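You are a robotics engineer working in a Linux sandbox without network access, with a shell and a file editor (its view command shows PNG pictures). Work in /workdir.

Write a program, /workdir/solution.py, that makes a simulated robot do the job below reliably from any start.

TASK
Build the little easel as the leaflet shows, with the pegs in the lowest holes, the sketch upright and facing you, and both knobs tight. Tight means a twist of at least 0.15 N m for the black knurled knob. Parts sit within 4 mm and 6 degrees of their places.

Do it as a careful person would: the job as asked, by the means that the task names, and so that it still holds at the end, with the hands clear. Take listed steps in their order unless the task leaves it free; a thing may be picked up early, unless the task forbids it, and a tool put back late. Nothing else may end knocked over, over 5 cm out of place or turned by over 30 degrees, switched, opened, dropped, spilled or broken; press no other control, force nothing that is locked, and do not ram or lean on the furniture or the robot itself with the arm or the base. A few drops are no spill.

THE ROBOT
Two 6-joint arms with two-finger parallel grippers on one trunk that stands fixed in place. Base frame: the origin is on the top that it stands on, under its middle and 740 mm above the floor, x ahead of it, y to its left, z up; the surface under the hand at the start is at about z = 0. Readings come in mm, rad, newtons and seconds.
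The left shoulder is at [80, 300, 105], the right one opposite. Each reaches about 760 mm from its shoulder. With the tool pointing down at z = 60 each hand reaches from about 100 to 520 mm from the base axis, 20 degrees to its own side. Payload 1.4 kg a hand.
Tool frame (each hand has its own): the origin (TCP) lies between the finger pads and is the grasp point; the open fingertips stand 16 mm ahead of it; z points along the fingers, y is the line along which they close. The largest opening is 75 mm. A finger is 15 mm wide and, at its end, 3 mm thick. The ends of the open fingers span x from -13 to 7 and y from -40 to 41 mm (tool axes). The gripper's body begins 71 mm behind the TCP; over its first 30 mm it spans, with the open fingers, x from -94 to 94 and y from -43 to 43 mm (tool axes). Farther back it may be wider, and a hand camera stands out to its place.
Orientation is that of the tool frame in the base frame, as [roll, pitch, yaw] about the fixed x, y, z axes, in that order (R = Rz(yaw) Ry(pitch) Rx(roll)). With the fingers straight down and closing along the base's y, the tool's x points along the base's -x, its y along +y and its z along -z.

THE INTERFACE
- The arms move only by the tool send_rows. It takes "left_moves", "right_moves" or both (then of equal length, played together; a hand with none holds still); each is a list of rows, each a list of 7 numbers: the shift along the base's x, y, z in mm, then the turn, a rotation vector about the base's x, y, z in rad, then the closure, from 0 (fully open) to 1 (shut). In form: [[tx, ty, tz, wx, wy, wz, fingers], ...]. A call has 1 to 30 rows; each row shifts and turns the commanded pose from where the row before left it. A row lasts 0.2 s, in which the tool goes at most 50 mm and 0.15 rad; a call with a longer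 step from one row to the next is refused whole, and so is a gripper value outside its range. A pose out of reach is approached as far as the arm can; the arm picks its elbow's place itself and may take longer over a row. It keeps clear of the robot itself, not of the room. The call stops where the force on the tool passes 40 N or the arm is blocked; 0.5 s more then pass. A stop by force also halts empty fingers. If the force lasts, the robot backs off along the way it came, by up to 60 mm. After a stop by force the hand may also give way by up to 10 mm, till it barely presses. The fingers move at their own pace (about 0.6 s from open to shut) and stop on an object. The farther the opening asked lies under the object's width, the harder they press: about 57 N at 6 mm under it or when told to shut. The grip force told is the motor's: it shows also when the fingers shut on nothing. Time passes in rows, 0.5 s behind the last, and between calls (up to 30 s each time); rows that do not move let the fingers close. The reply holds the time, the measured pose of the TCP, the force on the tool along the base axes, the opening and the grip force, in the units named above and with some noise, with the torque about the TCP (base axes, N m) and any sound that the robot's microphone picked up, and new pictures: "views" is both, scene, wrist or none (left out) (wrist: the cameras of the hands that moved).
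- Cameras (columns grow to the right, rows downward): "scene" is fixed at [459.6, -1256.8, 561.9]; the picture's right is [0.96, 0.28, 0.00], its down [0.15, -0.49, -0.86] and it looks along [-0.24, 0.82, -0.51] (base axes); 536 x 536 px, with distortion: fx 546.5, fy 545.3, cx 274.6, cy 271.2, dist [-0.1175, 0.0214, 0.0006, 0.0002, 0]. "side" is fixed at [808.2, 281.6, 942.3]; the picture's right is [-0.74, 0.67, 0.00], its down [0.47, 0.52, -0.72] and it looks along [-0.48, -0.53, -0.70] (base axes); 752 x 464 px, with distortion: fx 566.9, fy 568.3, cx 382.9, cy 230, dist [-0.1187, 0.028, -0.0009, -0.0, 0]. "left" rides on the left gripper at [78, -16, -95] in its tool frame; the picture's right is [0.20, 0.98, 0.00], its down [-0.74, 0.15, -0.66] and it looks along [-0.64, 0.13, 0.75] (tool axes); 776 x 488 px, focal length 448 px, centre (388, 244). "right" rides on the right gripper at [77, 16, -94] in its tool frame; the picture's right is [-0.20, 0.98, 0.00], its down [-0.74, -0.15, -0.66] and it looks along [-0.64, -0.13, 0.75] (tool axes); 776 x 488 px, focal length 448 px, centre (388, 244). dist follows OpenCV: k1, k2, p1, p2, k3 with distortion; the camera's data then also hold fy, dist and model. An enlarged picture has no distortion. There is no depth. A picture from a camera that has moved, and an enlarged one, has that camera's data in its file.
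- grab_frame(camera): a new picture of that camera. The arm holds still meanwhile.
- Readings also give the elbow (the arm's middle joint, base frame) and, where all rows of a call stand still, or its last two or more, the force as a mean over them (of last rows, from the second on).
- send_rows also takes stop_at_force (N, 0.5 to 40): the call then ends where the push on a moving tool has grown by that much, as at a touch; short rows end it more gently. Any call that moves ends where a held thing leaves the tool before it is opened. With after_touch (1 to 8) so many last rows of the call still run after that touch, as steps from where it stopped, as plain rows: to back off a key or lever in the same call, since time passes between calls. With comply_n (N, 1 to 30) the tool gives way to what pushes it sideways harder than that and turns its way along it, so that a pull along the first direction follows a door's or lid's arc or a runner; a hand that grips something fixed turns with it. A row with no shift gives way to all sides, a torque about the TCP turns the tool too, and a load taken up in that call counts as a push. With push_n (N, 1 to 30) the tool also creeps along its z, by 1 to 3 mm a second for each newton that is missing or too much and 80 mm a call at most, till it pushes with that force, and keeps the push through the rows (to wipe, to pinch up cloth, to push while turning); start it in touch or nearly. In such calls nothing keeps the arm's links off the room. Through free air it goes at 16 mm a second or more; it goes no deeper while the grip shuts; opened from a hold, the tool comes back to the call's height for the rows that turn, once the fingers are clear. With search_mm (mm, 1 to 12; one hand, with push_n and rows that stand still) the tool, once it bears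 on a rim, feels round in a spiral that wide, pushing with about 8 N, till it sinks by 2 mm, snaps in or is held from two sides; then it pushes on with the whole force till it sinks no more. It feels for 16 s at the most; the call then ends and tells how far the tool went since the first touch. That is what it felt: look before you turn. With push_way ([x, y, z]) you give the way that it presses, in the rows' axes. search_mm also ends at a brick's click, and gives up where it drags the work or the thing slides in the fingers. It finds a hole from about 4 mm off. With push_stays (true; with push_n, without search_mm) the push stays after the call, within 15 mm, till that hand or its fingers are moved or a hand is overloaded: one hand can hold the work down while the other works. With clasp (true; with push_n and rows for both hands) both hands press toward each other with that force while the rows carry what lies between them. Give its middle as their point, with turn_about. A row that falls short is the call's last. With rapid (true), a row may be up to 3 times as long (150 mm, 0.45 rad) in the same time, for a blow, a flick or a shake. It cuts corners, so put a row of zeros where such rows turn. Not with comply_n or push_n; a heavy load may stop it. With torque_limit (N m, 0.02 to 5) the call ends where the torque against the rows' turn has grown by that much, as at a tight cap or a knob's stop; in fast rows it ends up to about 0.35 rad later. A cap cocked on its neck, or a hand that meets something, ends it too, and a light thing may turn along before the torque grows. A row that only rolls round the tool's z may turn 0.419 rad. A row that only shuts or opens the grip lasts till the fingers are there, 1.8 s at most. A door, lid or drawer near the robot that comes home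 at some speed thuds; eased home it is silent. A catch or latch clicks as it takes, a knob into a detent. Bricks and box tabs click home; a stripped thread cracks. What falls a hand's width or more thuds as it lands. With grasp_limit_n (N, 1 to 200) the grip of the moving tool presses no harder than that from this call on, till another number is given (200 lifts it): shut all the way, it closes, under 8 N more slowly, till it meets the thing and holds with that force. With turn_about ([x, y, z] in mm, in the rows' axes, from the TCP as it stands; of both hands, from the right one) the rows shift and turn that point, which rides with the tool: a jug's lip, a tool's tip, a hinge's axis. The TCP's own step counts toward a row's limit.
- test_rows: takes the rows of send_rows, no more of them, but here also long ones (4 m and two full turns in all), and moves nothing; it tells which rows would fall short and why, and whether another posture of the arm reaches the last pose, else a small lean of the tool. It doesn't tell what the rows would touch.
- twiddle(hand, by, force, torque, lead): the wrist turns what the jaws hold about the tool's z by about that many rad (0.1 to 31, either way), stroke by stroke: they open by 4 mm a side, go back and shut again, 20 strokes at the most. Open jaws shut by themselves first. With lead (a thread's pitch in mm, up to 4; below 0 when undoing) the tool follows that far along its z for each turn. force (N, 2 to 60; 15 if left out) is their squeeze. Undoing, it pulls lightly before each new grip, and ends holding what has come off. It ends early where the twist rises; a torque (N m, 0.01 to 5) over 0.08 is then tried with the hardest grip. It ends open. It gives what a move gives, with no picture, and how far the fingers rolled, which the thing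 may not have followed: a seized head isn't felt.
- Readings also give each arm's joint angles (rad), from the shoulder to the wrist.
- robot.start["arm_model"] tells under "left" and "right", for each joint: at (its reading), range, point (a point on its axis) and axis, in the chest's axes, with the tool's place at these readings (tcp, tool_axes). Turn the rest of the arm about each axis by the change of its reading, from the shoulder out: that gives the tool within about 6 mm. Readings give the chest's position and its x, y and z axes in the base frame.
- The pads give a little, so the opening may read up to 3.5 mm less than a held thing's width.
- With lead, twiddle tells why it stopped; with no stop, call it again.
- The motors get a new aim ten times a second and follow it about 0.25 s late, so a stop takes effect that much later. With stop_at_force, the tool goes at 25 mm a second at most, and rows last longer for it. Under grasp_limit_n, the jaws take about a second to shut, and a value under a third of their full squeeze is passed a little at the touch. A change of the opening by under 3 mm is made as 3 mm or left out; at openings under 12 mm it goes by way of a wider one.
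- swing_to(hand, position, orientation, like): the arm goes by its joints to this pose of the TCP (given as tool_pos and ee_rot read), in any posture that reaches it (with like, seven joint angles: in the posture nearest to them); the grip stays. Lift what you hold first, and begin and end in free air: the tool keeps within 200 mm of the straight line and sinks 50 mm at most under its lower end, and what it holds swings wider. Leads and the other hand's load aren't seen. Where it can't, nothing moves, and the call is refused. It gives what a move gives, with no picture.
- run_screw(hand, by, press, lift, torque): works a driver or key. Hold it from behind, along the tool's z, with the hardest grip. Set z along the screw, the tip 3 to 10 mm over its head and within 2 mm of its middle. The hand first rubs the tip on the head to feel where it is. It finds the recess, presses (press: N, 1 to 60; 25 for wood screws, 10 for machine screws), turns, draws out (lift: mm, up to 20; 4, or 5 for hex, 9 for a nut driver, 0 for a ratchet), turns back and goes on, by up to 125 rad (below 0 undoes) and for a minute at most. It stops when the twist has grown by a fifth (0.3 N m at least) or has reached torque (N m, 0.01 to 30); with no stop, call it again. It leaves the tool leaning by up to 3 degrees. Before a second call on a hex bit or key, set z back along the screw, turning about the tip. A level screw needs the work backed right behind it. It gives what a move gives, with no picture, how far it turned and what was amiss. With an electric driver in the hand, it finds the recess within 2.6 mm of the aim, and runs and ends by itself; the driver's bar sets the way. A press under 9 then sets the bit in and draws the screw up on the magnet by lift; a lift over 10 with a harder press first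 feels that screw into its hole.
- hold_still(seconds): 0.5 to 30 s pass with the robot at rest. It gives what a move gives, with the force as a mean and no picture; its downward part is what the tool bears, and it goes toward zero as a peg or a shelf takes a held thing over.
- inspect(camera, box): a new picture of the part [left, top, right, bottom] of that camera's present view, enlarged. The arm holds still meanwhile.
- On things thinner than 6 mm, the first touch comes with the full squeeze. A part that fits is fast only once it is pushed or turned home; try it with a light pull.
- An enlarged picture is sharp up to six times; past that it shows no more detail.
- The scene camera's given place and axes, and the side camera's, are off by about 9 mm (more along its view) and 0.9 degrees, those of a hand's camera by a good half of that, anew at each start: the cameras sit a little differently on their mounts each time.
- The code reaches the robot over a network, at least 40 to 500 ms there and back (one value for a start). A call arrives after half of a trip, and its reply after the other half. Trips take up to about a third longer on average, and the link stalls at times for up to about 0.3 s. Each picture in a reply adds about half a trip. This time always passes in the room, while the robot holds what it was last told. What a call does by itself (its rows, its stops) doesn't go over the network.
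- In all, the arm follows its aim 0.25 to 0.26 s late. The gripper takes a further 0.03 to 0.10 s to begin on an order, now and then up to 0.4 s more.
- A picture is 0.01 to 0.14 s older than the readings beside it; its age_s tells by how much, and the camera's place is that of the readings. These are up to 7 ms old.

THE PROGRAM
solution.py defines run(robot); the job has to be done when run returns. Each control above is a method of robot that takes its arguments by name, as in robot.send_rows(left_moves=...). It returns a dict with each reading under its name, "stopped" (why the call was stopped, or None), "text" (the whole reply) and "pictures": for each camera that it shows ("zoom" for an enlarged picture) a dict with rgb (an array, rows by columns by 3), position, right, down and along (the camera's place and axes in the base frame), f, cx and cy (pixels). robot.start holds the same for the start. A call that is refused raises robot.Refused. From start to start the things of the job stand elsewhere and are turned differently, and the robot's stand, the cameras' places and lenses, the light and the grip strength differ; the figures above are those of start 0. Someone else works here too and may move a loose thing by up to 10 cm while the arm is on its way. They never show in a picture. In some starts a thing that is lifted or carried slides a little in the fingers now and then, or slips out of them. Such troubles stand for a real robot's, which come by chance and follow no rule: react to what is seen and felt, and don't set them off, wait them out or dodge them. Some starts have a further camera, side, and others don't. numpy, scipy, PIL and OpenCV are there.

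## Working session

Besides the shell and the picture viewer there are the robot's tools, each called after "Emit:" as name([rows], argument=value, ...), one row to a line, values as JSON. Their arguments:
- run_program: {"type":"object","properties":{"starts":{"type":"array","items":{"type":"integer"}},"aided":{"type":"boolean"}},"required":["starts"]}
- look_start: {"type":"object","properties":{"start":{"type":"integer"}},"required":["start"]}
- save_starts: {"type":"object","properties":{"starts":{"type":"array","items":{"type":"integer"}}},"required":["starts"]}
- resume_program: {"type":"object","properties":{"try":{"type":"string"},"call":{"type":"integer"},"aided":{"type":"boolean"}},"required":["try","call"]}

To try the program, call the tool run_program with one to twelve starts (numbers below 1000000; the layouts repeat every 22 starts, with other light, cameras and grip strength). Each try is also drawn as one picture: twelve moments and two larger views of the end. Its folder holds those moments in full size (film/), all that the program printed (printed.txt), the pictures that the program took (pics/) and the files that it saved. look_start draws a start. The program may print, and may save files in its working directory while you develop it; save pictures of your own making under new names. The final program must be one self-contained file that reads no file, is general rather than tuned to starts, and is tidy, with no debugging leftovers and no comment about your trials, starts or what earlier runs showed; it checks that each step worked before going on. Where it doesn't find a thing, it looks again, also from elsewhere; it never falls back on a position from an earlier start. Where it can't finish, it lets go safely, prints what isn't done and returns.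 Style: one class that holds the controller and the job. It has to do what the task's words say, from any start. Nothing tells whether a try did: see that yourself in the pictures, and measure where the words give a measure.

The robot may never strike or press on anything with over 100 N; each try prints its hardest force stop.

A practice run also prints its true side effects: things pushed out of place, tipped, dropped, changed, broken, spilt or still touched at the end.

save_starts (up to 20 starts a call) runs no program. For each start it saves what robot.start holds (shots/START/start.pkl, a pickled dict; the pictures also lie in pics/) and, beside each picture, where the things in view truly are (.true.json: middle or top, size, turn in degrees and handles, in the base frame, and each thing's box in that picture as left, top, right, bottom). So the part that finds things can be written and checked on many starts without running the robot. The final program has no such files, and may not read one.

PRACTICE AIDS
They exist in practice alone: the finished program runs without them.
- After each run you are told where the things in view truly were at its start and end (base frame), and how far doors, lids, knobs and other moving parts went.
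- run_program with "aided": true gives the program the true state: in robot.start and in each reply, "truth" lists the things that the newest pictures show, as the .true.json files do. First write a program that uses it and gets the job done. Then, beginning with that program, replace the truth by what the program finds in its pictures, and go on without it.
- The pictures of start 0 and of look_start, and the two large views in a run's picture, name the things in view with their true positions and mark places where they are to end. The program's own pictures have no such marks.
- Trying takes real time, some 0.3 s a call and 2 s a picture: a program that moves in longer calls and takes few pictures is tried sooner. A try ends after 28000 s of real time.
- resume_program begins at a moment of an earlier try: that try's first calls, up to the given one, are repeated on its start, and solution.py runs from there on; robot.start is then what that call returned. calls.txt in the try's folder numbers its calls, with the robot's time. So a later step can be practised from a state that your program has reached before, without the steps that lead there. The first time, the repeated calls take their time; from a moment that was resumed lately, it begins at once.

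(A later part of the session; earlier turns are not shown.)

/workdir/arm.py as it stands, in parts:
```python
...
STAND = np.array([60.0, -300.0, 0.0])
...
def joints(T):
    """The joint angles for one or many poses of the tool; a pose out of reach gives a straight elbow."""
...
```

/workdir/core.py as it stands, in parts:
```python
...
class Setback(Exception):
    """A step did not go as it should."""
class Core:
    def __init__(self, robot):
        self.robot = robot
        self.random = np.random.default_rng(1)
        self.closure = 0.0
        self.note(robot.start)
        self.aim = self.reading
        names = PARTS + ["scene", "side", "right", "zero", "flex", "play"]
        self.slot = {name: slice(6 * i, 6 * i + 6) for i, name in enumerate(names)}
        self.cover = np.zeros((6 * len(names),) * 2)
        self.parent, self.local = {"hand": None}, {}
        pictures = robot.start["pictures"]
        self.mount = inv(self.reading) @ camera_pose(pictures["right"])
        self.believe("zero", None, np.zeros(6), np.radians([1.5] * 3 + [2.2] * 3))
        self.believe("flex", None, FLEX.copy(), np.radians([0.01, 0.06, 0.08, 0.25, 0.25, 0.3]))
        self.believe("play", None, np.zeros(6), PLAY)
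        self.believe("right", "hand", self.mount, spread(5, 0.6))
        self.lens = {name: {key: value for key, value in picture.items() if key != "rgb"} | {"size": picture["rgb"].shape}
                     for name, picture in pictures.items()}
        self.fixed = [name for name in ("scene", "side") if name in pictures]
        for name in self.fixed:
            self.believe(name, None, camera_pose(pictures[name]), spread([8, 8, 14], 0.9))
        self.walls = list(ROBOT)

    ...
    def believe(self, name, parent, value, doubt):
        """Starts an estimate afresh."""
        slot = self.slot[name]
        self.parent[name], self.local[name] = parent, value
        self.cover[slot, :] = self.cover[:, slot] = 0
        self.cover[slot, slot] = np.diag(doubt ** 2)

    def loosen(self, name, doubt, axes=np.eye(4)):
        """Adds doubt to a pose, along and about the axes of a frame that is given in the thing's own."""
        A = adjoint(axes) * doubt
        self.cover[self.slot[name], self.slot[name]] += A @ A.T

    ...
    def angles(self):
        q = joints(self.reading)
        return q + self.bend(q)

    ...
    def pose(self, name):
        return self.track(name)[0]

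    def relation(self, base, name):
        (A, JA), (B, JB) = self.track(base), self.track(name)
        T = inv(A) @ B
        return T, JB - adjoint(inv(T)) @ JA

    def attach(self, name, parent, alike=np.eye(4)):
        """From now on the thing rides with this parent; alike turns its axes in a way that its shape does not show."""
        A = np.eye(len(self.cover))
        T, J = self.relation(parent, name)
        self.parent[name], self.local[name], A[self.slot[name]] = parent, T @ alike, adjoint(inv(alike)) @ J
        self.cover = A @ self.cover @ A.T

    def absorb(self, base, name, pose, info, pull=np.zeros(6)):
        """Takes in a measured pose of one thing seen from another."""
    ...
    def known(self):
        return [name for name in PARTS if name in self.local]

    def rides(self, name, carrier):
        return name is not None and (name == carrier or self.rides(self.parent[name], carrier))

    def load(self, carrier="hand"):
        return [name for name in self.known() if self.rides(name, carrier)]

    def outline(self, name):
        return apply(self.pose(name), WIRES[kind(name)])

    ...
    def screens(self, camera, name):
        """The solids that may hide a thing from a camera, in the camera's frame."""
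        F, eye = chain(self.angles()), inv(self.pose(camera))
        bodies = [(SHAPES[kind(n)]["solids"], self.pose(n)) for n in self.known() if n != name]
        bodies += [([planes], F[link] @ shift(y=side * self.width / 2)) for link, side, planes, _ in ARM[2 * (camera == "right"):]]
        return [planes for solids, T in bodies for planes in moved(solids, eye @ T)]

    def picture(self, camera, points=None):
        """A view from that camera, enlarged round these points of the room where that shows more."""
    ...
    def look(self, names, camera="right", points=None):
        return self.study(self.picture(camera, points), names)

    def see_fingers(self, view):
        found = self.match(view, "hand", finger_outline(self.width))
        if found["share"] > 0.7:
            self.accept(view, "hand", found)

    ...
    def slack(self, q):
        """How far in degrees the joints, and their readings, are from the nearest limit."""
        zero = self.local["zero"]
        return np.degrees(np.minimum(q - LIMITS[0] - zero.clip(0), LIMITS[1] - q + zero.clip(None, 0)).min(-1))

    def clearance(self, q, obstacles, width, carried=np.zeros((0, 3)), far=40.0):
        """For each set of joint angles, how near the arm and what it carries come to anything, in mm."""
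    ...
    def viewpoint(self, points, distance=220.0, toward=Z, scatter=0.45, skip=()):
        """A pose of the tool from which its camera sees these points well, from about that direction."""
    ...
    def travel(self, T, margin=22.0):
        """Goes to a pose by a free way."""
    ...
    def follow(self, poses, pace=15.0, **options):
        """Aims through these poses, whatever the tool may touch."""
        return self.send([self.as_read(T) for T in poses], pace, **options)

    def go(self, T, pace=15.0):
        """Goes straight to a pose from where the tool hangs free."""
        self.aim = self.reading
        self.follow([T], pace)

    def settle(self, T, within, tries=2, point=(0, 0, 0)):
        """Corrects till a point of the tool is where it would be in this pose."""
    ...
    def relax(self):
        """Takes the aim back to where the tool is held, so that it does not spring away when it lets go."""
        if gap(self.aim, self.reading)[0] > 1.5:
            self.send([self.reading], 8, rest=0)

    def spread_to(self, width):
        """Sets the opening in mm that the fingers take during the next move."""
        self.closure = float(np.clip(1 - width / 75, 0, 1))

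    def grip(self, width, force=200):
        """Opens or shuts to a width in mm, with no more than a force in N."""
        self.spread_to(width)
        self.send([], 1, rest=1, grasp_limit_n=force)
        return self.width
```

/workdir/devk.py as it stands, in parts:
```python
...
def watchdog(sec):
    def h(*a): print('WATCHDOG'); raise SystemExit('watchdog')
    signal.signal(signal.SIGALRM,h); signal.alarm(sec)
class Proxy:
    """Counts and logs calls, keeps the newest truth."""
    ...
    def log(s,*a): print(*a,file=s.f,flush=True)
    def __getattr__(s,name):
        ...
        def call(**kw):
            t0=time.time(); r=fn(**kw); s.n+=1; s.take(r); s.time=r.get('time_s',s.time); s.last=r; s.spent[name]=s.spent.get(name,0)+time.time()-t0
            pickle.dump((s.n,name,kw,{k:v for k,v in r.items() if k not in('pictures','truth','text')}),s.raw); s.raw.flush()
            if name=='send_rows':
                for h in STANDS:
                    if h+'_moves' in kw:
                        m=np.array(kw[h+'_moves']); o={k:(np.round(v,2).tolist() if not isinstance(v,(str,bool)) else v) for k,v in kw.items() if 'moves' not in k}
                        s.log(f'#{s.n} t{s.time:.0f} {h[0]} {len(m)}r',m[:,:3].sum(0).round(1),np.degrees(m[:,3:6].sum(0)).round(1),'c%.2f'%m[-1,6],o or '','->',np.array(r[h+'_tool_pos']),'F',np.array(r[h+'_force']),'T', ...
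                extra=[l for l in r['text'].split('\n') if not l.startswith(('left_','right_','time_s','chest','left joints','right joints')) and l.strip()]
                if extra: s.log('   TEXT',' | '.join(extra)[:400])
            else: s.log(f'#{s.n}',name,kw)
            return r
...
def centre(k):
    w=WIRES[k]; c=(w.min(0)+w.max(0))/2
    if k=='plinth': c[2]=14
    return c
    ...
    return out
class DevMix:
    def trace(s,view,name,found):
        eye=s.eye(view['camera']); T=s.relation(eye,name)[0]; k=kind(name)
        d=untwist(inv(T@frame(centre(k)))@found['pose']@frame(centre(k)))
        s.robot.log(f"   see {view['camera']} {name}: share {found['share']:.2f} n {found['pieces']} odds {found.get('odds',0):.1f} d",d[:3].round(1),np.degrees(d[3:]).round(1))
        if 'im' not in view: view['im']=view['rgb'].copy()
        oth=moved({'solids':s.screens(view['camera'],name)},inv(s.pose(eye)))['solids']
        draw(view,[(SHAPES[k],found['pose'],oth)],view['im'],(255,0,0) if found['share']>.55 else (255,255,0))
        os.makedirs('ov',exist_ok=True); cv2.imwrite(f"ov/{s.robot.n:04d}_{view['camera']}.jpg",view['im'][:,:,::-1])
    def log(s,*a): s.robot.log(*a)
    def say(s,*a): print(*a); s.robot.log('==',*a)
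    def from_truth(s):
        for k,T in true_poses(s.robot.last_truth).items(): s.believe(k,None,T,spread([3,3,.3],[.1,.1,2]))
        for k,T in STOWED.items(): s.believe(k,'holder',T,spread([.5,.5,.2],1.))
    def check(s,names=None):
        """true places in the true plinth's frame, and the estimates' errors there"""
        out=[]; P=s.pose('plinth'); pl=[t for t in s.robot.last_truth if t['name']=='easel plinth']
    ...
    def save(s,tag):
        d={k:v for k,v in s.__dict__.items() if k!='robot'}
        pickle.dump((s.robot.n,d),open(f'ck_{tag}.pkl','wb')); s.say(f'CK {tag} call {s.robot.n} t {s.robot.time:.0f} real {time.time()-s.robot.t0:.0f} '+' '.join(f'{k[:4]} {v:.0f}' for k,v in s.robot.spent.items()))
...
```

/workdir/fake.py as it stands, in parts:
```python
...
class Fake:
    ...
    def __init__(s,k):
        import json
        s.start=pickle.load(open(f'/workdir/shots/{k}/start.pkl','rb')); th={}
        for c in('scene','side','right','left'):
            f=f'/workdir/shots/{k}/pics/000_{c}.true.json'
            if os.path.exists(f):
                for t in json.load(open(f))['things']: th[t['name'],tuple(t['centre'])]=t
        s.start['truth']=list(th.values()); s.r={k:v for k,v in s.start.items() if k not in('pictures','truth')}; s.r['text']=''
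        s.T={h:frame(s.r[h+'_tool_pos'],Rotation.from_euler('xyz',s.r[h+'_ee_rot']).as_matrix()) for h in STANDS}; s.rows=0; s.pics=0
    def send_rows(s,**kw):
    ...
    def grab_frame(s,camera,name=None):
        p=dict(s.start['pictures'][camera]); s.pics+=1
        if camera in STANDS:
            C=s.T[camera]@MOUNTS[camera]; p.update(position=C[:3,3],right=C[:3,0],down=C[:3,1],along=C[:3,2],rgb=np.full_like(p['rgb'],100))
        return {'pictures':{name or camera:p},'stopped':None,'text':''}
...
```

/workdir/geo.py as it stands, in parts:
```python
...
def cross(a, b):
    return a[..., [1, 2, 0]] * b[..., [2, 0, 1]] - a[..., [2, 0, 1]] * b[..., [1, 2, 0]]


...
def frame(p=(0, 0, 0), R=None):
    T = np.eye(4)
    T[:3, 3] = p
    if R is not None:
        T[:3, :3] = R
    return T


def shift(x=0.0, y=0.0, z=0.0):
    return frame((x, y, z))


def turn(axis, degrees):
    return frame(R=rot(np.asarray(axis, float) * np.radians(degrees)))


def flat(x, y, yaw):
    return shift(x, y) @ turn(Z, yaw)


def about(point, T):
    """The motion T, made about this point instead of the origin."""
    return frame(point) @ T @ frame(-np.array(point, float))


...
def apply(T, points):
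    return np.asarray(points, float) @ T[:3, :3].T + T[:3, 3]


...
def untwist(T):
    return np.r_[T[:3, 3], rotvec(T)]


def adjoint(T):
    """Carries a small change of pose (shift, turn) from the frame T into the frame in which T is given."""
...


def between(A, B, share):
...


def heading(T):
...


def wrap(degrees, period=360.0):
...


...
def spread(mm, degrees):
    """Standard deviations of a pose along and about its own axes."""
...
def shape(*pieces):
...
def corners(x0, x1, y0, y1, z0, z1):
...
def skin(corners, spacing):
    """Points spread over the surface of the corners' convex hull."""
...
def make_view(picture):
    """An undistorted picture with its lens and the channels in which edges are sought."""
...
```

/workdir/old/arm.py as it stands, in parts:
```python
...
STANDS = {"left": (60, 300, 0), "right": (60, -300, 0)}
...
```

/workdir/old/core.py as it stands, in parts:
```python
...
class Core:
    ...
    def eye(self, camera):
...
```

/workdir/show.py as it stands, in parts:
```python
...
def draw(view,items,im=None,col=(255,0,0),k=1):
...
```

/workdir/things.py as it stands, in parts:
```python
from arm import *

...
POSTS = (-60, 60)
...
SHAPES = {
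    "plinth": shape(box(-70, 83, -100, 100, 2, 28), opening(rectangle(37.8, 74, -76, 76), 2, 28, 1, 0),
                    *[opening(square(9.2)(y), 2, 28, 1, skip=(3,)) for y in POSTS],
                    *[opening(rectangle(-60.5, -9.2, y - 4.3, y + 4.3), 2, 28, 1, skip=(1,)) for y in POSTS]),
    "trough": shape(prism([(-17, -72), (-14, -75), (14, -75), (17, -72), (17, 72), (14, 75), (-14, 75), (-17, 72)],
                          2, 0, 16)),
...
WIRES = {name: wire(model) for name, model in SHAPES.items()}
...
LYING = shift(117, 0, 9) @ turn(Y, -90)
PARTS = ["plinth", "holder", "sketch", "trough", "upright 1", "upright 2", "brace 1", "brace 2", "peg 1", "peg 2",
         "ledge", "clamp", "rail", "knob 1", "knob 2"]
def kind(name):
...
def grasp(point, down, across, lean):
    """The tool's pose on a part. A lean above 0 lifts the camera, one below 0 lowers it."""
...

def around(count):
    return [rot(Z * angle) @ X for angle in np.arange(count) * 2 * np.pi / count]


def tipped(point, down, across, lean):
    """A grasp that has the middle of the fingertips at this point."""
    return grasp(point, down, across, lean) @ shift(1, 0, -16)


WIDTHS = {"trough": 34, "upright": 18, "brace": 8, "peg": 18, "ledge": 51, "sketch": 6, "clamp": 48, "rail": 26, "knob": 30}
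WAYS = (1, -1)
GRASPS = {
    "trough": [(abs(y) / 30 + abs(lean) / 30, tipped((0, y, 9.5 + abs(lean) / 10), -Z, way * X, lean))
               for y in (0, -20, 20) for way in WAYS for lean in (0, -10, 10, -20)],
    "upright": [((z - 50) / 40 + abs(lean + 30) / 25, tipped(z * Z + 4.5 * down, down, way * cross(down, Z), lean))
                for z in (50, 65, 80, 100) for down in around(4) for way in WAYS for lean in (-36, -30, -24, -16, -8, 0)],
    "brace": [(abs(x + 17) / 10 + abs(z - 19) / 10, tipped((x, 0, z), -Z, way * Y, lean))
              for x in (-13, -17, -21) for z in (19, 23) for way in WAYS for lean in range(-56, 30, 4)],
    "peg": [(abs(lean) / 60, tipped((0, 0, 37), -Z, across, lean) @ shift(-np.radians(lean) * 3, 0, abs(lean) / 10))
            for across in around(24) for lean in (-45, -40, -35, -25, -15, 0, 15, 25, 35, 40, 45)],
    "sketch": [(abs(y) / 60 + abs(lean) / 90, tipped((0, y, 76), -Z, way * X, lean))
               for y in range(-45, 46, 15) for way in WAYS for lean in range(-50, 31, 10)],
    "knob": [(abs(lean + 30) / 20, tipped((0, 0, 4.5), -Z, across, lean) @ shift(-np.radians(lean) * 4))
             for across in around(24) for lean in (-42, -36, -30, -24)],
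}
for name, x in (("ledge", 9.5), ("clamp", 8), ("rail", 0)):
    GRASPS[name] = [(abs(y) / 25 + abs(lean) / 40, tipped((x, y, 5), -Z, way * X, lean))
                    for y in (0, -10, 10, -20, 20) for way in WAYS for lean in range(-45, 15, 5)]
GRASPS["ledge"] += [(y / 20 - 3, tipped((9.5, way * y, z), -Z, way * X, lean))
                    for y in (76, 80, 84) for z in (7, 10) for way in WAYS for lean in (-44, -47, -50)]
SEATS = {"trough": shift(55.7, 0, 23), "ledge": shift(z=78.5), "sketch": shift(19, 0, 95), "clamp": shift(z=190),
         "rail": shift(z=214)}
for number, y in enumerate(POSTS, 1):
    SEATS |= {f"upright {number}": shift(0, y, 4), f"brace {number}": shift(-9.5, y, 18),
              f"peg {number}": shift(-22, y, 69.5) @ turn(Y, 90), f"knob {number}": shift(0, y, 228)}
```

```bash
cd /workdir; python3 - <<'EOF'
s=open('things.py').read()
a=s.index('def around(count)')
s=s[:a]+'''def tipped(point, down, across, lean):
    """A grasp that has the fingertips' deepest corner level with this point, and their middle over it."""
    return grasp(point - down * 5.7 * abs(np.sin(np.radians(lean))), down, across, lean) @ shift(1, 0, -16)


def alike(name):
    """The turns that do not change a part's shape."""
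    count = {"trough": 2, "upright": 2, "rail": 2, "peg": 24, "knob": 24}.get(kind(name), 1)
    return np.array([turn(Z, 360 * i / count) for i in range(count)])


WAYS = (1, -1)
WIDTHS = {"plinth": 35.7, "trough": 34, "upright": 18, "brace": 8, "peg": 18, "ledge": 51, "sketch": 6, "clamp": 48,
          "rail": 26, "knob": 30}
# Grasps as (cost, the tool's pose on the part).
GRASPS = {
    "trough": [(abs(y) / 30 + abs(lean) / 30, tipped((0, y, 9), -Z, X, lean)) for y in (0, -20, 20) for lean in (0, -10, 10, -20)],
    "upright": [((z - 50) / 40 + abs(lean + 30) / 25, tipped(z * Z + 5.5 * down, down, cross(down, Z), lean))
                for z in (50, 65, 80, 100) for down in (X, Y) for lean in (-36, -30, -24, -16, -8, 0)],
    "brace": [(abs(x + 17) / 10 + abs(z - 16) / 10, tipped((x, 0, z), -Z, way * Y, lean))
              for x in (-13, -17, -21) for z in (16, 20) for way in WAYS for lean in range(-56, 30, 4)],
    "peg": [(abs(lean) / 60, tipped((0, 0, 34), -Z, X, lean) @ shift(-np.radians(lean) * 6))
            for lean in (-45, -40, -35, -25, -15, 0, 15, 25, 35, 40, 45)],
    "sketch": [(abs(y) / 60 + abs(lean) / 90, tipped((0, y, 74), -Z, way * X, lean))
               for y in range(-45, 46, 15) for way in WAYS for lean in range(-50, 31, 10)],
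    "knob": [(abs(lean + 33) / 20, tipped((0, 0, 3), -Z, X, lean) @ shift(-np.radians(lean) * 5)) for lean in (-39, -33, -27)],
}
for name, x, z in (("ledge", 9.5, 5), ("clamp", 8, 4), ("rail", 0, 3)):
    GRASPS[name] = [(abs(y) / 25 + abs(lean) / 40, tipped((x, y, z), -Z, way * X, lean))
                    for y in (0, -10, 10, -20, 20) for way in WAYS for lean in range(-45, 15, 5)]
GRASPS["ledge"] += [(y / 20 - 3, tipped((9.5, way * y, z), -Z, way * X, lean))
                    for y in (76, 80, 84) for z in (3, 6) for way in WAYS for lean in (-44, -47, -50)]
# Grasps by which the growing easel is slid over the table.
HANDLES = {
    "plinth": [(abs(lean + 10) / 20, tipped((-28, side * 82.2, 21), -Z, way * Y, lean))
               for side in WAYS for way in WAYS for lean in (0, -10, -20)],
    "upright": [(z / 40 + abs(lean + 30) / 25, tipped(z * Z + 8 * down, down, cross(down, Z), lean))
                for z in (75, 90, 105) for down in (Y, -Y) for lean in (-36, -30, -20)],
    "ledge": [(y / 20 - 3, tipped((9.5, way * y, 3), -Z, way * X, lean))
              for y in (74, 78, 82) for way in WAYS for lean in (-56, -62, -68)],
}
SEATS = {"trough": shift(55.7, 0, 23), "ledge": shift(z=78.5), "sketch": shift(19, 0, 95), "clamp": shift(z=190),
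         "rail": shift(z=214)}
for number, y in enumerate(POSTS, 1):
    SEATS |= {f"upright {number}": shift(0, y, 4), f"brace {number}": shift(-9.5, y, 18),
              f"peg {number}": shift(-22, y, 69.5) @ turn(Y, 90), f"knob {number}": shift(0, y, 228)}
ORDER = ["trough", "upright 1", "upright 2", "brace 1", "brace 2", "peg 1", "peg 2", "ledge", "sketch", "clamp", "rail",
         "knob 1", "knob 2"]

# A part goes in with one corner ahead, slides till that corner bears, and then is set straight.
# entry: its height over the seat at the first touch; clear: how much higher it has to come in;
# corner: the leading one; tilt: about x and y; dip: how far the corner then sinks; slide: from where to where;
# rise: how much later a second hole meets its post; sides: the signs of x that may lead.
Lead = namedtuple("Lead", "entry clear corner tilt dip slide rise sides", defaults=(0, WAYS))
LEADS = {"trough": Lead(5, 0, (17, 75), (1.2, 6), 3, (-2, 2)),
         "upright": Lead(24, 0, (9, 9), (4, 4), 1.3, (-1.8, 2), 0, (1,)),
         "brace": Lead(10, 0, (0, 4), (8, 1.5), 1.2, (-2.2, 1.5), 0, (1,)),
         "peg": Lead(31, 0, (2.8, 2.8), (7, 7), 1, (-1.5, 1.8)),
         "ledge": Lead(135.5, 24, (9, 69), (4, 4), 1.3, (1.8, -6), 8.4),
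         "sketch": Lead(7.5, 0, (3, 65), (1.5, 8), 0.9, (-1.8, 1.8), 0, (1,)),
         "clamp": Lead(24, 24, (9, 69), (4, 4), 1.3, (1.5, -6), 8.4),
         "rail": Lead(24, 0, (2, 62), (2.5, 5), 0.5, (1, -5), 5.2),
         "knob": Lead(10, 0, (2, 2), (0, 0), 0, (0, 0))}


def lead_in(name, sides):
    """The poses, seen from its seat, by which a part finds its way in."""
    lead = LEADS[kind(name)]
    (start, end), steps = lead.slide, []
    for level in (0, lead.rise)[:1 + (lead.rise > 0)]:
        touch = -level - lead.dip
        steps += [(start, 4 - level, 1), (start, touch - 2, 1), (end, touch - 2.5, 1), (end, touch - 3.5, 1)]
    deep = min(lead.entry + 1, lead.rise + 10)
    steps += [(end / 2, -deep, 0), (0, -deep, 0)]
    tilt = np.radians([-sides[1] * lead.tilt[0], sides[0] * lead.tilt[1], 0])
    corner = np.r_[np.multiply(sides, lead.corner), 0]
    return np.array([shift(*np.multiply(sides, aside), max(lead.entry + height, -1.5)) @ about(corner, frame(R=rot(share * tilt)))
                     for aside, height, share in steps])
'''
s=s.replace('from arm import *','from collections import namedtuple\nfrom arm import *')
open('things.py','w').write(s)
EOF
cat > job.py <<'EOF'
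from core import *

RESTING = spread([2.0, 2.0, 0.3], [0.1, 0.1, 2.0])
SLIPPING = spread([1.0, 0.1, 1.0], [0.2, 2.0, 0.2])


class Job(Core):
    # ------------------------------------------------------------ planning

    def mounted(self, name):
        return self.parent.get(name) == "plinth"

    def seat(self, name):
        """Where a part belongs, going by the parts that carry it."""
        number = name.split()[-1]
        if kind(name) in ("peg", "knob", "sketch"):
            carrier = "ledge" if name == "sketch" else f"upright {number}"
            return self.pose(carrier) @ inv(SEATS[carrier]) @ SEATS[name]
        if name in ("ledge", "clamp", "rail"):
            a, b = (apply(self.local[f"upright {i}"], 215 * Z) for i in (1, 2))
            return self.pose("plinth") @ flat(*(a + b)[:2] / 2, np.degrees(np.arctan2(a[0] - b[0], b[1] - a[1]))) @ SEATS[name]
        return self.pose("plinth") @ SEATS[name]

    def options(self, name):
        """A part's grasps in all its alike turns, with their costs."""
        cost, G = map(np.array, zip(*GRASPS[kind(name)]))
        return np.repeat(cost[:, None], len(alike(name)), axis=1), alike(name) @ G[:, None]

    def pick_strain(self, name, T, G, cost, obstacles):
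        """The cost of each grasp for taking a part from this pose, or for putting it there."""
        tool, width = (T @ G).reshape(-1, 4, 4), WIDTHS[kind(name)] + 14
        cost = cost.ravel() + np.where((tool[:, 2, 2] < -0.3) & (np.abs(tool[:, 2, 1]) < 0.3), 0, np.inf)
        poses = np.stack([tool, tool @ shift(z=-45), shift(z=40) @ tool], axis=1)
        return self.strain(poses, obstacles, width, cost).reshape(G.shape[:-2])

    def seat_strain(self, name, G, cost, plinth):
        """The cost of each grasp for bringing a part to its seat, with the plinth at this pose."""
        placed = {"plinth": plinth} | {other: plinth @ SEATS[other] for other in ORDER[:ORDER.index(name)]}
        seat, lead, width = plinth @ SEATS[name], LEADS[kind(name)], WIDTHS[kind(name)]
        tool = G.reshape(-1, 4, 4)
        poses = np.stack([seat @ tool, seat @ shift(z=lead.entry + lead.clear + 14) @ tool, seat @ tool @ shift(z=-30)], axis=1)
        return self.strain(poses, self.obstacles([name], placed), width + 8, cost.ravel()).reshape(cost.shape)

    def floor_room(self, name, poses):
        """For each pose of a part, how near it comes to other things on the table, or to the table's edge."""
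        others = [self.outline(other) for other in self.known() if not self.rides(other, name)]
        points = np.concatenate(others + [skin(corners(-50, 50, -100, 100, 0, 5) + STAND, 15)])
        local = np.einsum("nji,nmj->nmi", poses[:, :3, :3], points[points[:, 2] < 32] - poses[:, None, :3, 3])
        low, high = WIRES[kind(name)].min(0), WIRES[kind(name)].max(0)
        room = (np.abs(local - (low + high) / 2) - (high - low) / 2).max(2).min(1)
        forward = (inv(self.pose("holder")) @ poses)[:, 0] @ np.c_[corners(*np.c_[low, high].ravel()), np.ones(8)].T
        return np.minimum(room, (380 if name == "plinth" else 330) - forward.max(1))

    def plan(self, name):
        """How to take a part: the grasp, and its alike turn for the seat or else a spot where to take it anew."""
        T, (cost, G) = self.pose(name), self.options(name)
        obstacles = self.obstacles([name])
        picks = self.pick_strain(name, T, G, cost, obstacles)
        seats = self.seat_strain(name, G, 0 * cost, self.pose("plinth"))
        way = np.abs(joints(T @ G)[:, :, None] - joints(self.pose("plinth") @ SEATS[name] @ G)[:, None]).sum(-1)
        total = picks[:, :, None] + seats[:, None] + 0.15 * way
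        if np.isfinite(total.min()):
            i, a, b = np.unravel_index(total.argmin(), total.shape)
            return G[i, a], G[i, a] @ inv(G[i, b]), None
        first, second = ([i for i in np.argsort(c, axis=None)[:24] if np.isfinite(c.flat[i])] for c in (picks, seats + cost))
        if not first or not second:
            raise Setback(f"no grasp on the {name} suits")
        first, second = ((G.reshape(-1, 4, 4)[index], c.flat[index]) for index, c in ((first, picks), (second, seats + cost)))
        if kind(name) == "brace":
            first = first[0], first[1] + 3 * (first[0][:, :3, 1] @ second[0][0, :3, 1] < 0)
        lying = shift(-T[0, 3], -T[1, 3], -self.outline(name)[:, 2].min()) @ T
        spots = np.array([flat(*STAND[:2], pan) @ flat(reach, 0, yaw) @ lying
                          for reach in range(220, 441, 30) for pan in range(-70, 61, 8) for yaw in range(0, 360, 15)])
        spots = spots[(inv(self.pose("holder")) @ spots)[:, 0, 3] > 0]
        room = self.floor_room(name, spots)
        spots, rough = spots[room > 25], 40 / room[room > 25]
        rough += (np.linalg.norm(spots[:, :2, 3] - T[:2, 3], axis=1) + np.linalg.norm(spots[:, :2, 3] - self.pose("plinth")[:2, 3], axis=1)) / 400
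        base = rough + sum(self.pick_strain(name, spots[:, None] @ g, np.eye(4)[None, None].repeat(len(spots), 0).repeat(len(g), 1),
                                            np.tile(c, (len(spots), 1)), None).min(1) for g, c in (first, second))
        best = np.inf, None, None
        for i in np.argsort(base)[:25]:
            if base[i] < best[0] - 1:
                down, up = (self.pick_strain(name, spots[i], g, c, obstacles) for g, c in (first, second))
                best = min(best, (rough[i] + down.min() + up.min(), first[0][down.argmin()], spots[i]), key=lambda item: item[0])
        if best[1] is None:
            raise Setback(f"there is no spot to take the {name} anew")
        return best[1], np.eye(4), best[2]

    # ------------------------------------------------------------ taking and leaving

    def company(self, name, T=None):
        """A part, after the big things near it that help to place it in a picture."""
        at = (self.pose(name) if T is None else T)[:3, 3]
        near = [other for other in ("plinth", "holder", "upright 1", "upright 2", "ledge")
                if other != name and np.linalg.norm(self.outline(other) - at, axis=1).min() < 130]
        return near + [name]

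    def reach(self, name, G, spare=14):
        """Brings the open fingers round a part."""
        width, goal = WIDTHS[kind(name)], self.pose(name) @ G
        if gap(self.pose("hand"), goal)[0] < 45 and self.pose("hand")[:3, 1] @ goal[:3, 1] > 0.98:
            self.aim = self.reading
            self.follow([between(self.pose("hand"), goal, share) for share in np.linspace(0.1, 1, 10)])
            self.look(self.company(name))
        else:
            self.withdraw()
            self.spread_to(width + spare)
            self.travel(shift(z=15) @ goal @ shift(z=-45))
            if not self.look(self.company(name))[name]:
                raise Setback(f"the {name} is not where it was")
            self.go(self.pose(name) @ G @ shift(z=-22))
            self.look(self.company(name))
            if spare < 10:
                self.settle(self.pose(name) @ G @ shift(z=-12), 0.9, 4)
            self.go(self.pose(name) @ G, 8)
        self.settle(self.pose(name) @ G, 1.3)

    def shut(self, name):
        if not -4.5 < self.grip(0, 25 if name == "trough" else 200) - WIDTHS[kind(name)] < 2:
            raise Setback(f"the fingers missed the {name}")

    def take(self, name, G, turned):
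        """Takes a part, which then lies between the pads, and lifts it."""
        self.reach(name, G)
        self.shut(name)
        self.attach(name, "hand")
        self.loosen(name, spread([0.5, 2, 0.5], [1.5, 1, 1.5]), G)
        A = adjoint(inv(G))
        self.absorb("hand", name, inv(G), A.T @ np.diag(spread([30, 0.3, 30], [0.5, 30, 0.5]) ** -2) @ A)
        self.attach(name, "hand", turned)
        self.go(shift(z=40) @ self.pose("hand"), 10)

    def holding(self, name, T):
        """The tool's pose that has the held part at this pose."""
        return T @ inv(self.local[name])

    def check_hold(self, name, names, cameras=("right",), points=None):
        """Looks at the held part, which may have slipped, and at other things."""
        if self.width < WIDTHS[kind(name)] - 4.5:
            raise Setback(f"the {name} has slipped out")
        self.loosen(name, SLIPPING, inv(self.local[name]))
        for camera in cameras:
            self.look(names, camera, None if camera == "right" else points)

    def let_go(self, name):
        self.relax()
        self.grip(WIDTHS[kind(name)] + 10)

    def withdraw(self):
        """Draws the open fingers back if they are near anything."""
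        if self.clearance(self.angles(), self.obstacles(), self.width)[0] < 9:
            self.go(self.pose("hand") @ shift(z=-35))

    def put_down(self, name, spot):
        self.travel(self.holding(name, shift(z=25) @ spot))
        self.check_hold(name, self.company(name))
        self.go(self.holding(name, shift(z=3) @ spot))
        self.settle(self.holding(name, shift(z=3) @ spot), 1.5, 1)
        self.follow([self.holding(name, shift(z=-2) @ spot)], 3)
        T = self.pose(name)
        self.let_go(name)
        self.believe(name, None, shift(*(T - spot)[:2, 3]) @ spot, RESTING)
        self.look(self.company(name))

    def fetch(self, name):
        """Gets a part into the hand so that it can be brought to its seat."""
        for _ in range(3):
            G, turned, spot = self.plan(name)
            self.take(name, G, turned)
            if spot is None:
                return
            self.put_down(name, spot)
        raise Setback(f"the {name} cannot be taken as its seat needs")

    # ------------------------------------------------------------ fitting

    def off_seat(self, name):
        d = untwist(inv(self.seat(name)) @ self.pose(name))
        return np.r_[d[:3], np.degrees(d[3:])]

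    def look_at_seat(self, name, cameras):
        top = self.seat(name) @ shift(z=LEADS[kind(name)].entry)
        points = np.r_[apply(top, corners(-30, 30, -30, 30, -30, 30)), self.outline(name)]
        self.check_hold(name, self.company(name, top), cameras, points)

    def hover(self, name, pose):
        """Brings the held part to a pose, seen from its seat, by what the cameras show."""
        tip = self.local[name][:3, 3]
        self.go(self.holding(name, self.seat(name) @ pose), 10)
        for _ in range(3):
            self.look_at_seat(name, ["right"])
            miss = (inv(self.seat(name)) @ self.pose(name) - pose)[:3, 3]
            self.log("hover", name, miss)
            self.settle(self.holding(name, self.seat(name) @ pose), 0.9, 3, tip)
            if np.linalg.norm(miss) < 2.5:
                break

    def insert(self, name):
        """Leads the held part into its seat."""
        lead = LEADS[kind(name)]
        ways = np.array([lead_in(name, (x, y)) for x in lead.sides for y in WAYS])
        tools = self.seat(name) @ ways[:, [0, -3]] @ inv(self.local[name])
        cost = self.strain(tools, self.obstacles(), self.width)
        ways = ways[np.argsort(cost)[:max(np.isfinite(cost).sum(), 1)]]
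        self.log("ways", cost)
        self.travel(self.holding(name, self.seat(name) @ shift(z=lead.clear + 14) @ ways[0][0]))
        self.look_at_seat(name, ["right"] + self.fixed)
        if lead.clear:
            self.settle(self.holding(name, self.seat(name) @ shift(z=lead.clear + 8) @ ways[0][0]), 2, 2, self.local[name][:3, 3])
        for attempt in range(5):
            way = ways[attempt % len(ways)]
            self.hover(name, way[0])
            self.follow([self.holding(name, self.seat(name) @ pose) for pose in way[1:]], 2.5)
            self.look_at_seat(name, ["right"])
            self.log("led in", name, self.off_seat(name))
            if self.off_seat(name)[2] < (lead.entry + max(way[-1][2, 3], 0)) / 2 - lead.rise / 4:
                if way[-1][2, 3] > 2:
                    self.follow([self.holding(name, self.seat(name))], 8)
                return
            self.follow([self.holding(name, self.seat(name) @ shift(z=lead.entry + 5))], 6)
        raise Setback(f"the {name} does not go in")

    def release(self, name):
        """Lets go of a part in its seat and sees whether it sits there."""
        self.let_go(name)
        self.believe(name, "plinth", inv(self.pose("plinth")) @ self.seat(name), spread([1, 1, 3], 1.5))
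        self.go(self.pose("hand") @ shift(z=-40))
        self.look(self.company(name))
        self.look(self.company(name), "scene", self.outline(name))

    # ------------------------------------------------------------ turning the easel

    def work_pose(self, names, front):
        """Where the plinth is to stand for these parts: at about this angle to the arm, or else facing the robot."""
        now = self.pose("plinth")
        goals = []
        for reach in range(280, 391, 15):
            for pan in range(-32, 60, 4):
                x, y = (flat(*STAND[:2], pan) @ shift(reach))[:2, 3]
                facing = np.degrees(np.arctan2(-y, -x)) % 360 - 360
                goals += [(abs(reach - 340) / 50 + abs(more) / 8 + np.hypot(x - now[0, 3], y - now[1, 3]) / 100,
                           x, y, more + (pan + front if names else facing)) for more in (-6, 0, 6)]
        goals = np.array(goals)
        poses = np.array([flat(*goal[1:]) for goal in goals])
        cost = goals[:, 0] + 50 / self.floor_room("plinth", poses).clip(0.1)
        best = np.inf, None
        for i in np.argsort(cost)[:40]:
            if cost[i] < best[0] - 2.2 * len(names):
                grasps = [(name, *self.options(name)) for name in names]
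                strain = sum(self.seat_strain(name, G, c, poses[i]).min() for name, c, G in grasps)
                best = min(best, (cost[i] + strain, goals[i, 1:]), key=lambda item: item[0])
        if best[1] is None:
            raise Setback("there is no room to turn the easel")
        return best[1]

    def way_to(self, goal):
        """Poses that take the plinth to a place and heading, clear of other things."""
        now = self.pose("plinth")
        start = np.array([*now[:2, 3], goal[2] + wrap(heading(now) - goal[2] - 60) + 60])
        share, ways = np.linspace(0, 1, 21)[:, None], []
        for attempt in range(40):
            aside = self.random.normal(size=3) * [35, 35, 20] * (attempt > 0)
            way = np.array([flat(*pose) for pose in start + share * (goal - start) + 2 * share * (1 - share) * aside])
            least = (self.floor_room("plinth", way) + 30 * (1 - share[:, 0]) ** 8).min()
            ways.append((0.3 * max(18 - least, 0) + np.abs(aside).sum() / 150, way))
        return min(ways, key=lambda item: item[0])[1]

    def slide(self, goal):
        """Slides the easel, in as many holds as it takes, to a place and heading."""
        for _ in range(5):
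            mm, degrees = gap(self.pose("plinth"), flat(*goal))
            if mm < 18 and degrees < 5:
                return
            way = self.way_to(goal)
            names = (["ledge"] if self.mounted("ledge") else [name for name in ORDER[1:3] if self.mounted(name)]) or ["plinth"]
            best = np.inf, None
            for name in names:
                cost, G = map(np.array, zip(*HANDLES[kind(name)]))
                on_plinth, spare = self.relation("plinth", name)[0] @ G, 4.5 if name == "plinth" else 14
                for index in range(0, len(way), 4):
                    placed = {other: way[index] @ self.relation("plinth", other)[0] for other in self.load("plinth")}
                    tool = way[index] @ on_plinth
                    here = self.strain(np.stack([tool, tool @ shift(z=-40)], axis=1), self.obstacles([name], placed), WIDTHS[kind(name)] + spare)
                    worst = here if index == 0 else np.maximum(worst, here)
                    total = cost + worst + len(way) - index
                    if index:
                        best = min(best, (total.min(), (name, G[total.argmin()], spare, index)), key=lambda item: item[0])
            if best[1] is None:
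                raise Setback("the easel cannot be held to turn it")
            name, G, spare, index = best[1]
            self.log("slide", name, index, goal, G[:3, 3])
            self.reach(name, G, spare)
            self.shut(name)
            self.attach("plinth", "hand")
            self.follow([self.holding("plinth", T) for T in way[1:index + 1]], 10)
            lag = inv(self.pose("plinth")) @ way[index]
            self.follow([self.holding("plinth", way[index] @ between(np.eye(4), lag, 0.8))], 8)
            T = self.pose("plinth")
            self.relax()
            self.grip(WIDTHS[kind(name)] + spare)
            self.believe("plinth", None, flat(*T[:2, 3], heading(T)), spread([5, 5, 0.3], [0.1, 0.1, 3]))
            self.go(self.pose("hand") @ shift(z=-45))
            self.look(["plinth"] + self.company("plinth")[:-1])
        raise Setback("the easel does not come round")

    def step(self, name):
        stage = {"upright 1": (ORDER[1:5], -66), "peg 1": (ORDER[5:], -108)}.get(name)
        if stage:
            self.slide(self.work_pose(*stage))
        self.fetch(name)
        self.insert(name)
        self.release(name)
EOF
python3 - <<'EOF'
s=open('devk.py').read()
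a=s.index('class DevMix:'); b=s.index("    def log(s,*a): s.robot.log(*a)\n    def say")
s=s[:a]+'''class DevMix:
    def trace(s,view,name,found):
        T=s.relation(view['camera'],name)[0]; k=kind(name)
        d=untwist(inv(T@frame(centre(k)))@found['pose']@frame(centre(k)))
        s.robot.log(f"   see {view['camera']} {name}: share {found['share']:.2f} n {found['pieces']} odds {found.get('odds',0):.1f} d",d[:3].round(1),np.degrees(d[3:]).round(1))
        if 'im' not in view: view['im']=view['rgb'].copy()
        draw(view,[(SHAPES[k],found['pose'],s.screens(view['camera'],name))],view['im'],(255,0,0) if found['share']>.55 else (255,255,0))
        os.makedirs('ov',exist_ok=True); cv2.imwrite(f"ov/{s.robot.n:04d}_{view['camera']}.jpg",view['im'][:,:,::-1])
'''+s[b:]
s=s.replace("for h in STANDS:","for h in ['right']:")
open('devk.py','w').write(s)
s=open('fake.py').read()
s=s.replace("for h in STANDS}","for h in ['right']}").replace("for h in STANDS:","for h in ['right']:").replace("if camera in STANDS:","if camera=='right':").replace("MOUNTS[camera]","MOUNT")
open('fake.py','w').write(s)
EOF
cat > fk2.py <<'EOF'
"""Offline run with perfect seeing and gripping."""
from fake import *
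import job,solution,traceback
job.Job.study=lambda s,view,names:{n:True for n in names}
def shut(s,name): s.grip(WIDTHS[kind(name)])
job.Job.shut=shut
DevMix.check=lambda s,n=None:None
DevMix.save=lambda s,t:None
os.makedirs('/tmp/fk',exist_ok=True); os.chdir('/tmp/fk')
for k in sys.argv[1:]:
    f=Fake(int(k)); t=time.time()
    try: solution.run(f); r='ok'
    except Setback as e: r=str(e)+' '+str([x.name for x in traceback.extract_tb(e.__traceback__)][2:])
    print('start',k,'rows',f.rows,'pics',f.pics,'cpu %.0f'%(time.time()-t),r,flush=True)
EOF
cat > solution.py <<'EOF'
import sys; sys.path.insert(0,'/workdir')
from devk import *
from job import *
class B(DevMix,Job): pass
def run(robot):
    watchdog(2400)
    b=B(Proxy(robot)); b.from_truth()
    b.see_fingers(make_view(robot.start['pictures']['right'])|{'camera':'right'})
    for c in b.fixed: b.look(PARTS,c,np.r_[b.outline('plinth'),b.outline('holder')])
    for n,az in(('plinth',0),('plinth',120),('holder',-60),('clamp',90)):
        b.travel(b.viewpoint(b.outline(n),280,apply(turn(Z,az),[.6,0,1]),skip=[n]),35)
        b.look([n]+[m for m in PARTS if m!=n])
    b.save('cal')
    for n in ORDER:
        b.log('STEP',n); b.step(n); b.log(n,b.off_seat(n)); b.check([n]); b.save(n.replace(' ',''))
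    b.slide(b.work_pose([],0))
EOF
timeout 550 python3 fk2.py 0
```

```text
start 0 rows 716 pics 60 cpu 25 the easel cannot be held to turn it ['step', 'slide']
```

```bash
cd /workdir; grep -E "^(STEP|slide|ways)" /tmp/fk/log.txt; cat > /tmp/dbg.py <<'EOF'
import sys; sys.path.insert(0,'/workdir')
from fake import *
from job import *
class B(DevMix,Job): pass
os.chdir('/tmp/fk'); f=Fake(0); b=B(Proxy(f)); b.from_truth()
E=flat(380,-280,-62); b.believe('plinth',None,E,RESTING)
for n in ORDER[:5]: b.believe(n,'plinth',SEATS[n],RESTING)
for name in ORDER[1:3]:
    cost,G=map(np.array,zip(*HANDLES['upright']))
    tool=b.pose(name)@G; q=joints(tool)
    print(name,b.slack(q),b.clearance(q,b.obstacles([name]),32,far=12.))
EOF
python3 /tmp/dbg.py
```

```text
STEP trough
ways [1.8  1.82 1.8  1.83]
STEP upright 1
slide plinth 20 [ 381.84 -254.77  -58.  ] [-31.76  82.2   37.57]
ways [0.42 0.42]
STEP upright 2
ways [0.42 0.42]
STEP brace 1
ways [1.92 1.92]
STEP brace 2
ways [1.9 1.9]
STEP peg 1
upright 1 [-11.1  -12.77 -20.56 -26.94 -31.59 -38.78 -11.1  -12.77 -20.56 -29.61 -34.07 -40.86 -11.1  -12.77 -20.56 -32.41 -36.69 -43.09] [  9.13   7.72   5.56  -3.81  -3.74 -11.17  12.    12.    12.    -3.39  -3.72  -4.63  12.    12.    12.    -3.39  -3.77  -4.63]
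upright 2 [-38.99 -41.51 -47.2  -50.36 -53.89 -59.79 -38.99 -41.51 -47.2  -51.8  -55.33 -61.23 -38.99 -41.51 -47.2  -53.24 -56.76 -62.66] [ -3.81  -3.39 -11.17  -3.66  -3.6  -12.38  -3.39  -3.39  -7.27   4.41   1.06  -3.28  -3.39  -3.39  -7.27   9.53   8.09  -1.63]
```

```bash
cd /workdir; python3 - <<'EOF'
s=open('things.py').read()
s=s.replace('''    "upright": [(z / 40 + abs(lean + 30) / 25, tipped(z * Z + 8 * down, down, cross(down, Z), lean))
                for z in (75, 90, 105) for down in (Y, -Y) for lean in (-36, -30, -20)],''','''    "upright": [(z / 40 + abs(lean - 25) / 25, tipped(z * Z + 8 * down, down, cross(Z, down), lean))
                for z in (75, 85, 100) for down in (Y, -Y) for lean in (12, 20, 28, 34)],''')
open('things.py','w').write(s)
EOF
timeout 550 python3 fk2.py 0;  grep -E "^(STEP|slide|ways)" /tmp/fk/log.txt | tail -22
```

```text
start 0 rows 716 pics 60 cpu 25 the arm finds no free way ['step', 'slide', 'reach', 'travel', 'route']
STEP trough
ways [1.8  1.82 1.8  1.83]
STEP upright 1
slide plinth 20 [ 381.84 -254.77  -58.  ] [-31.76  82.2   37.57]
ways [0.42 0.42]
STEP upright 2
ways [0.42 0.42]
STEP brace 1
ways [1.92 1.92]
STEP brace 2
ways [1.9 1.9]
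STEP peg 1
slide upright 1 20 [ 396.69 -252.68 -100.  ] [ 0.   -9.27 81.63]
```

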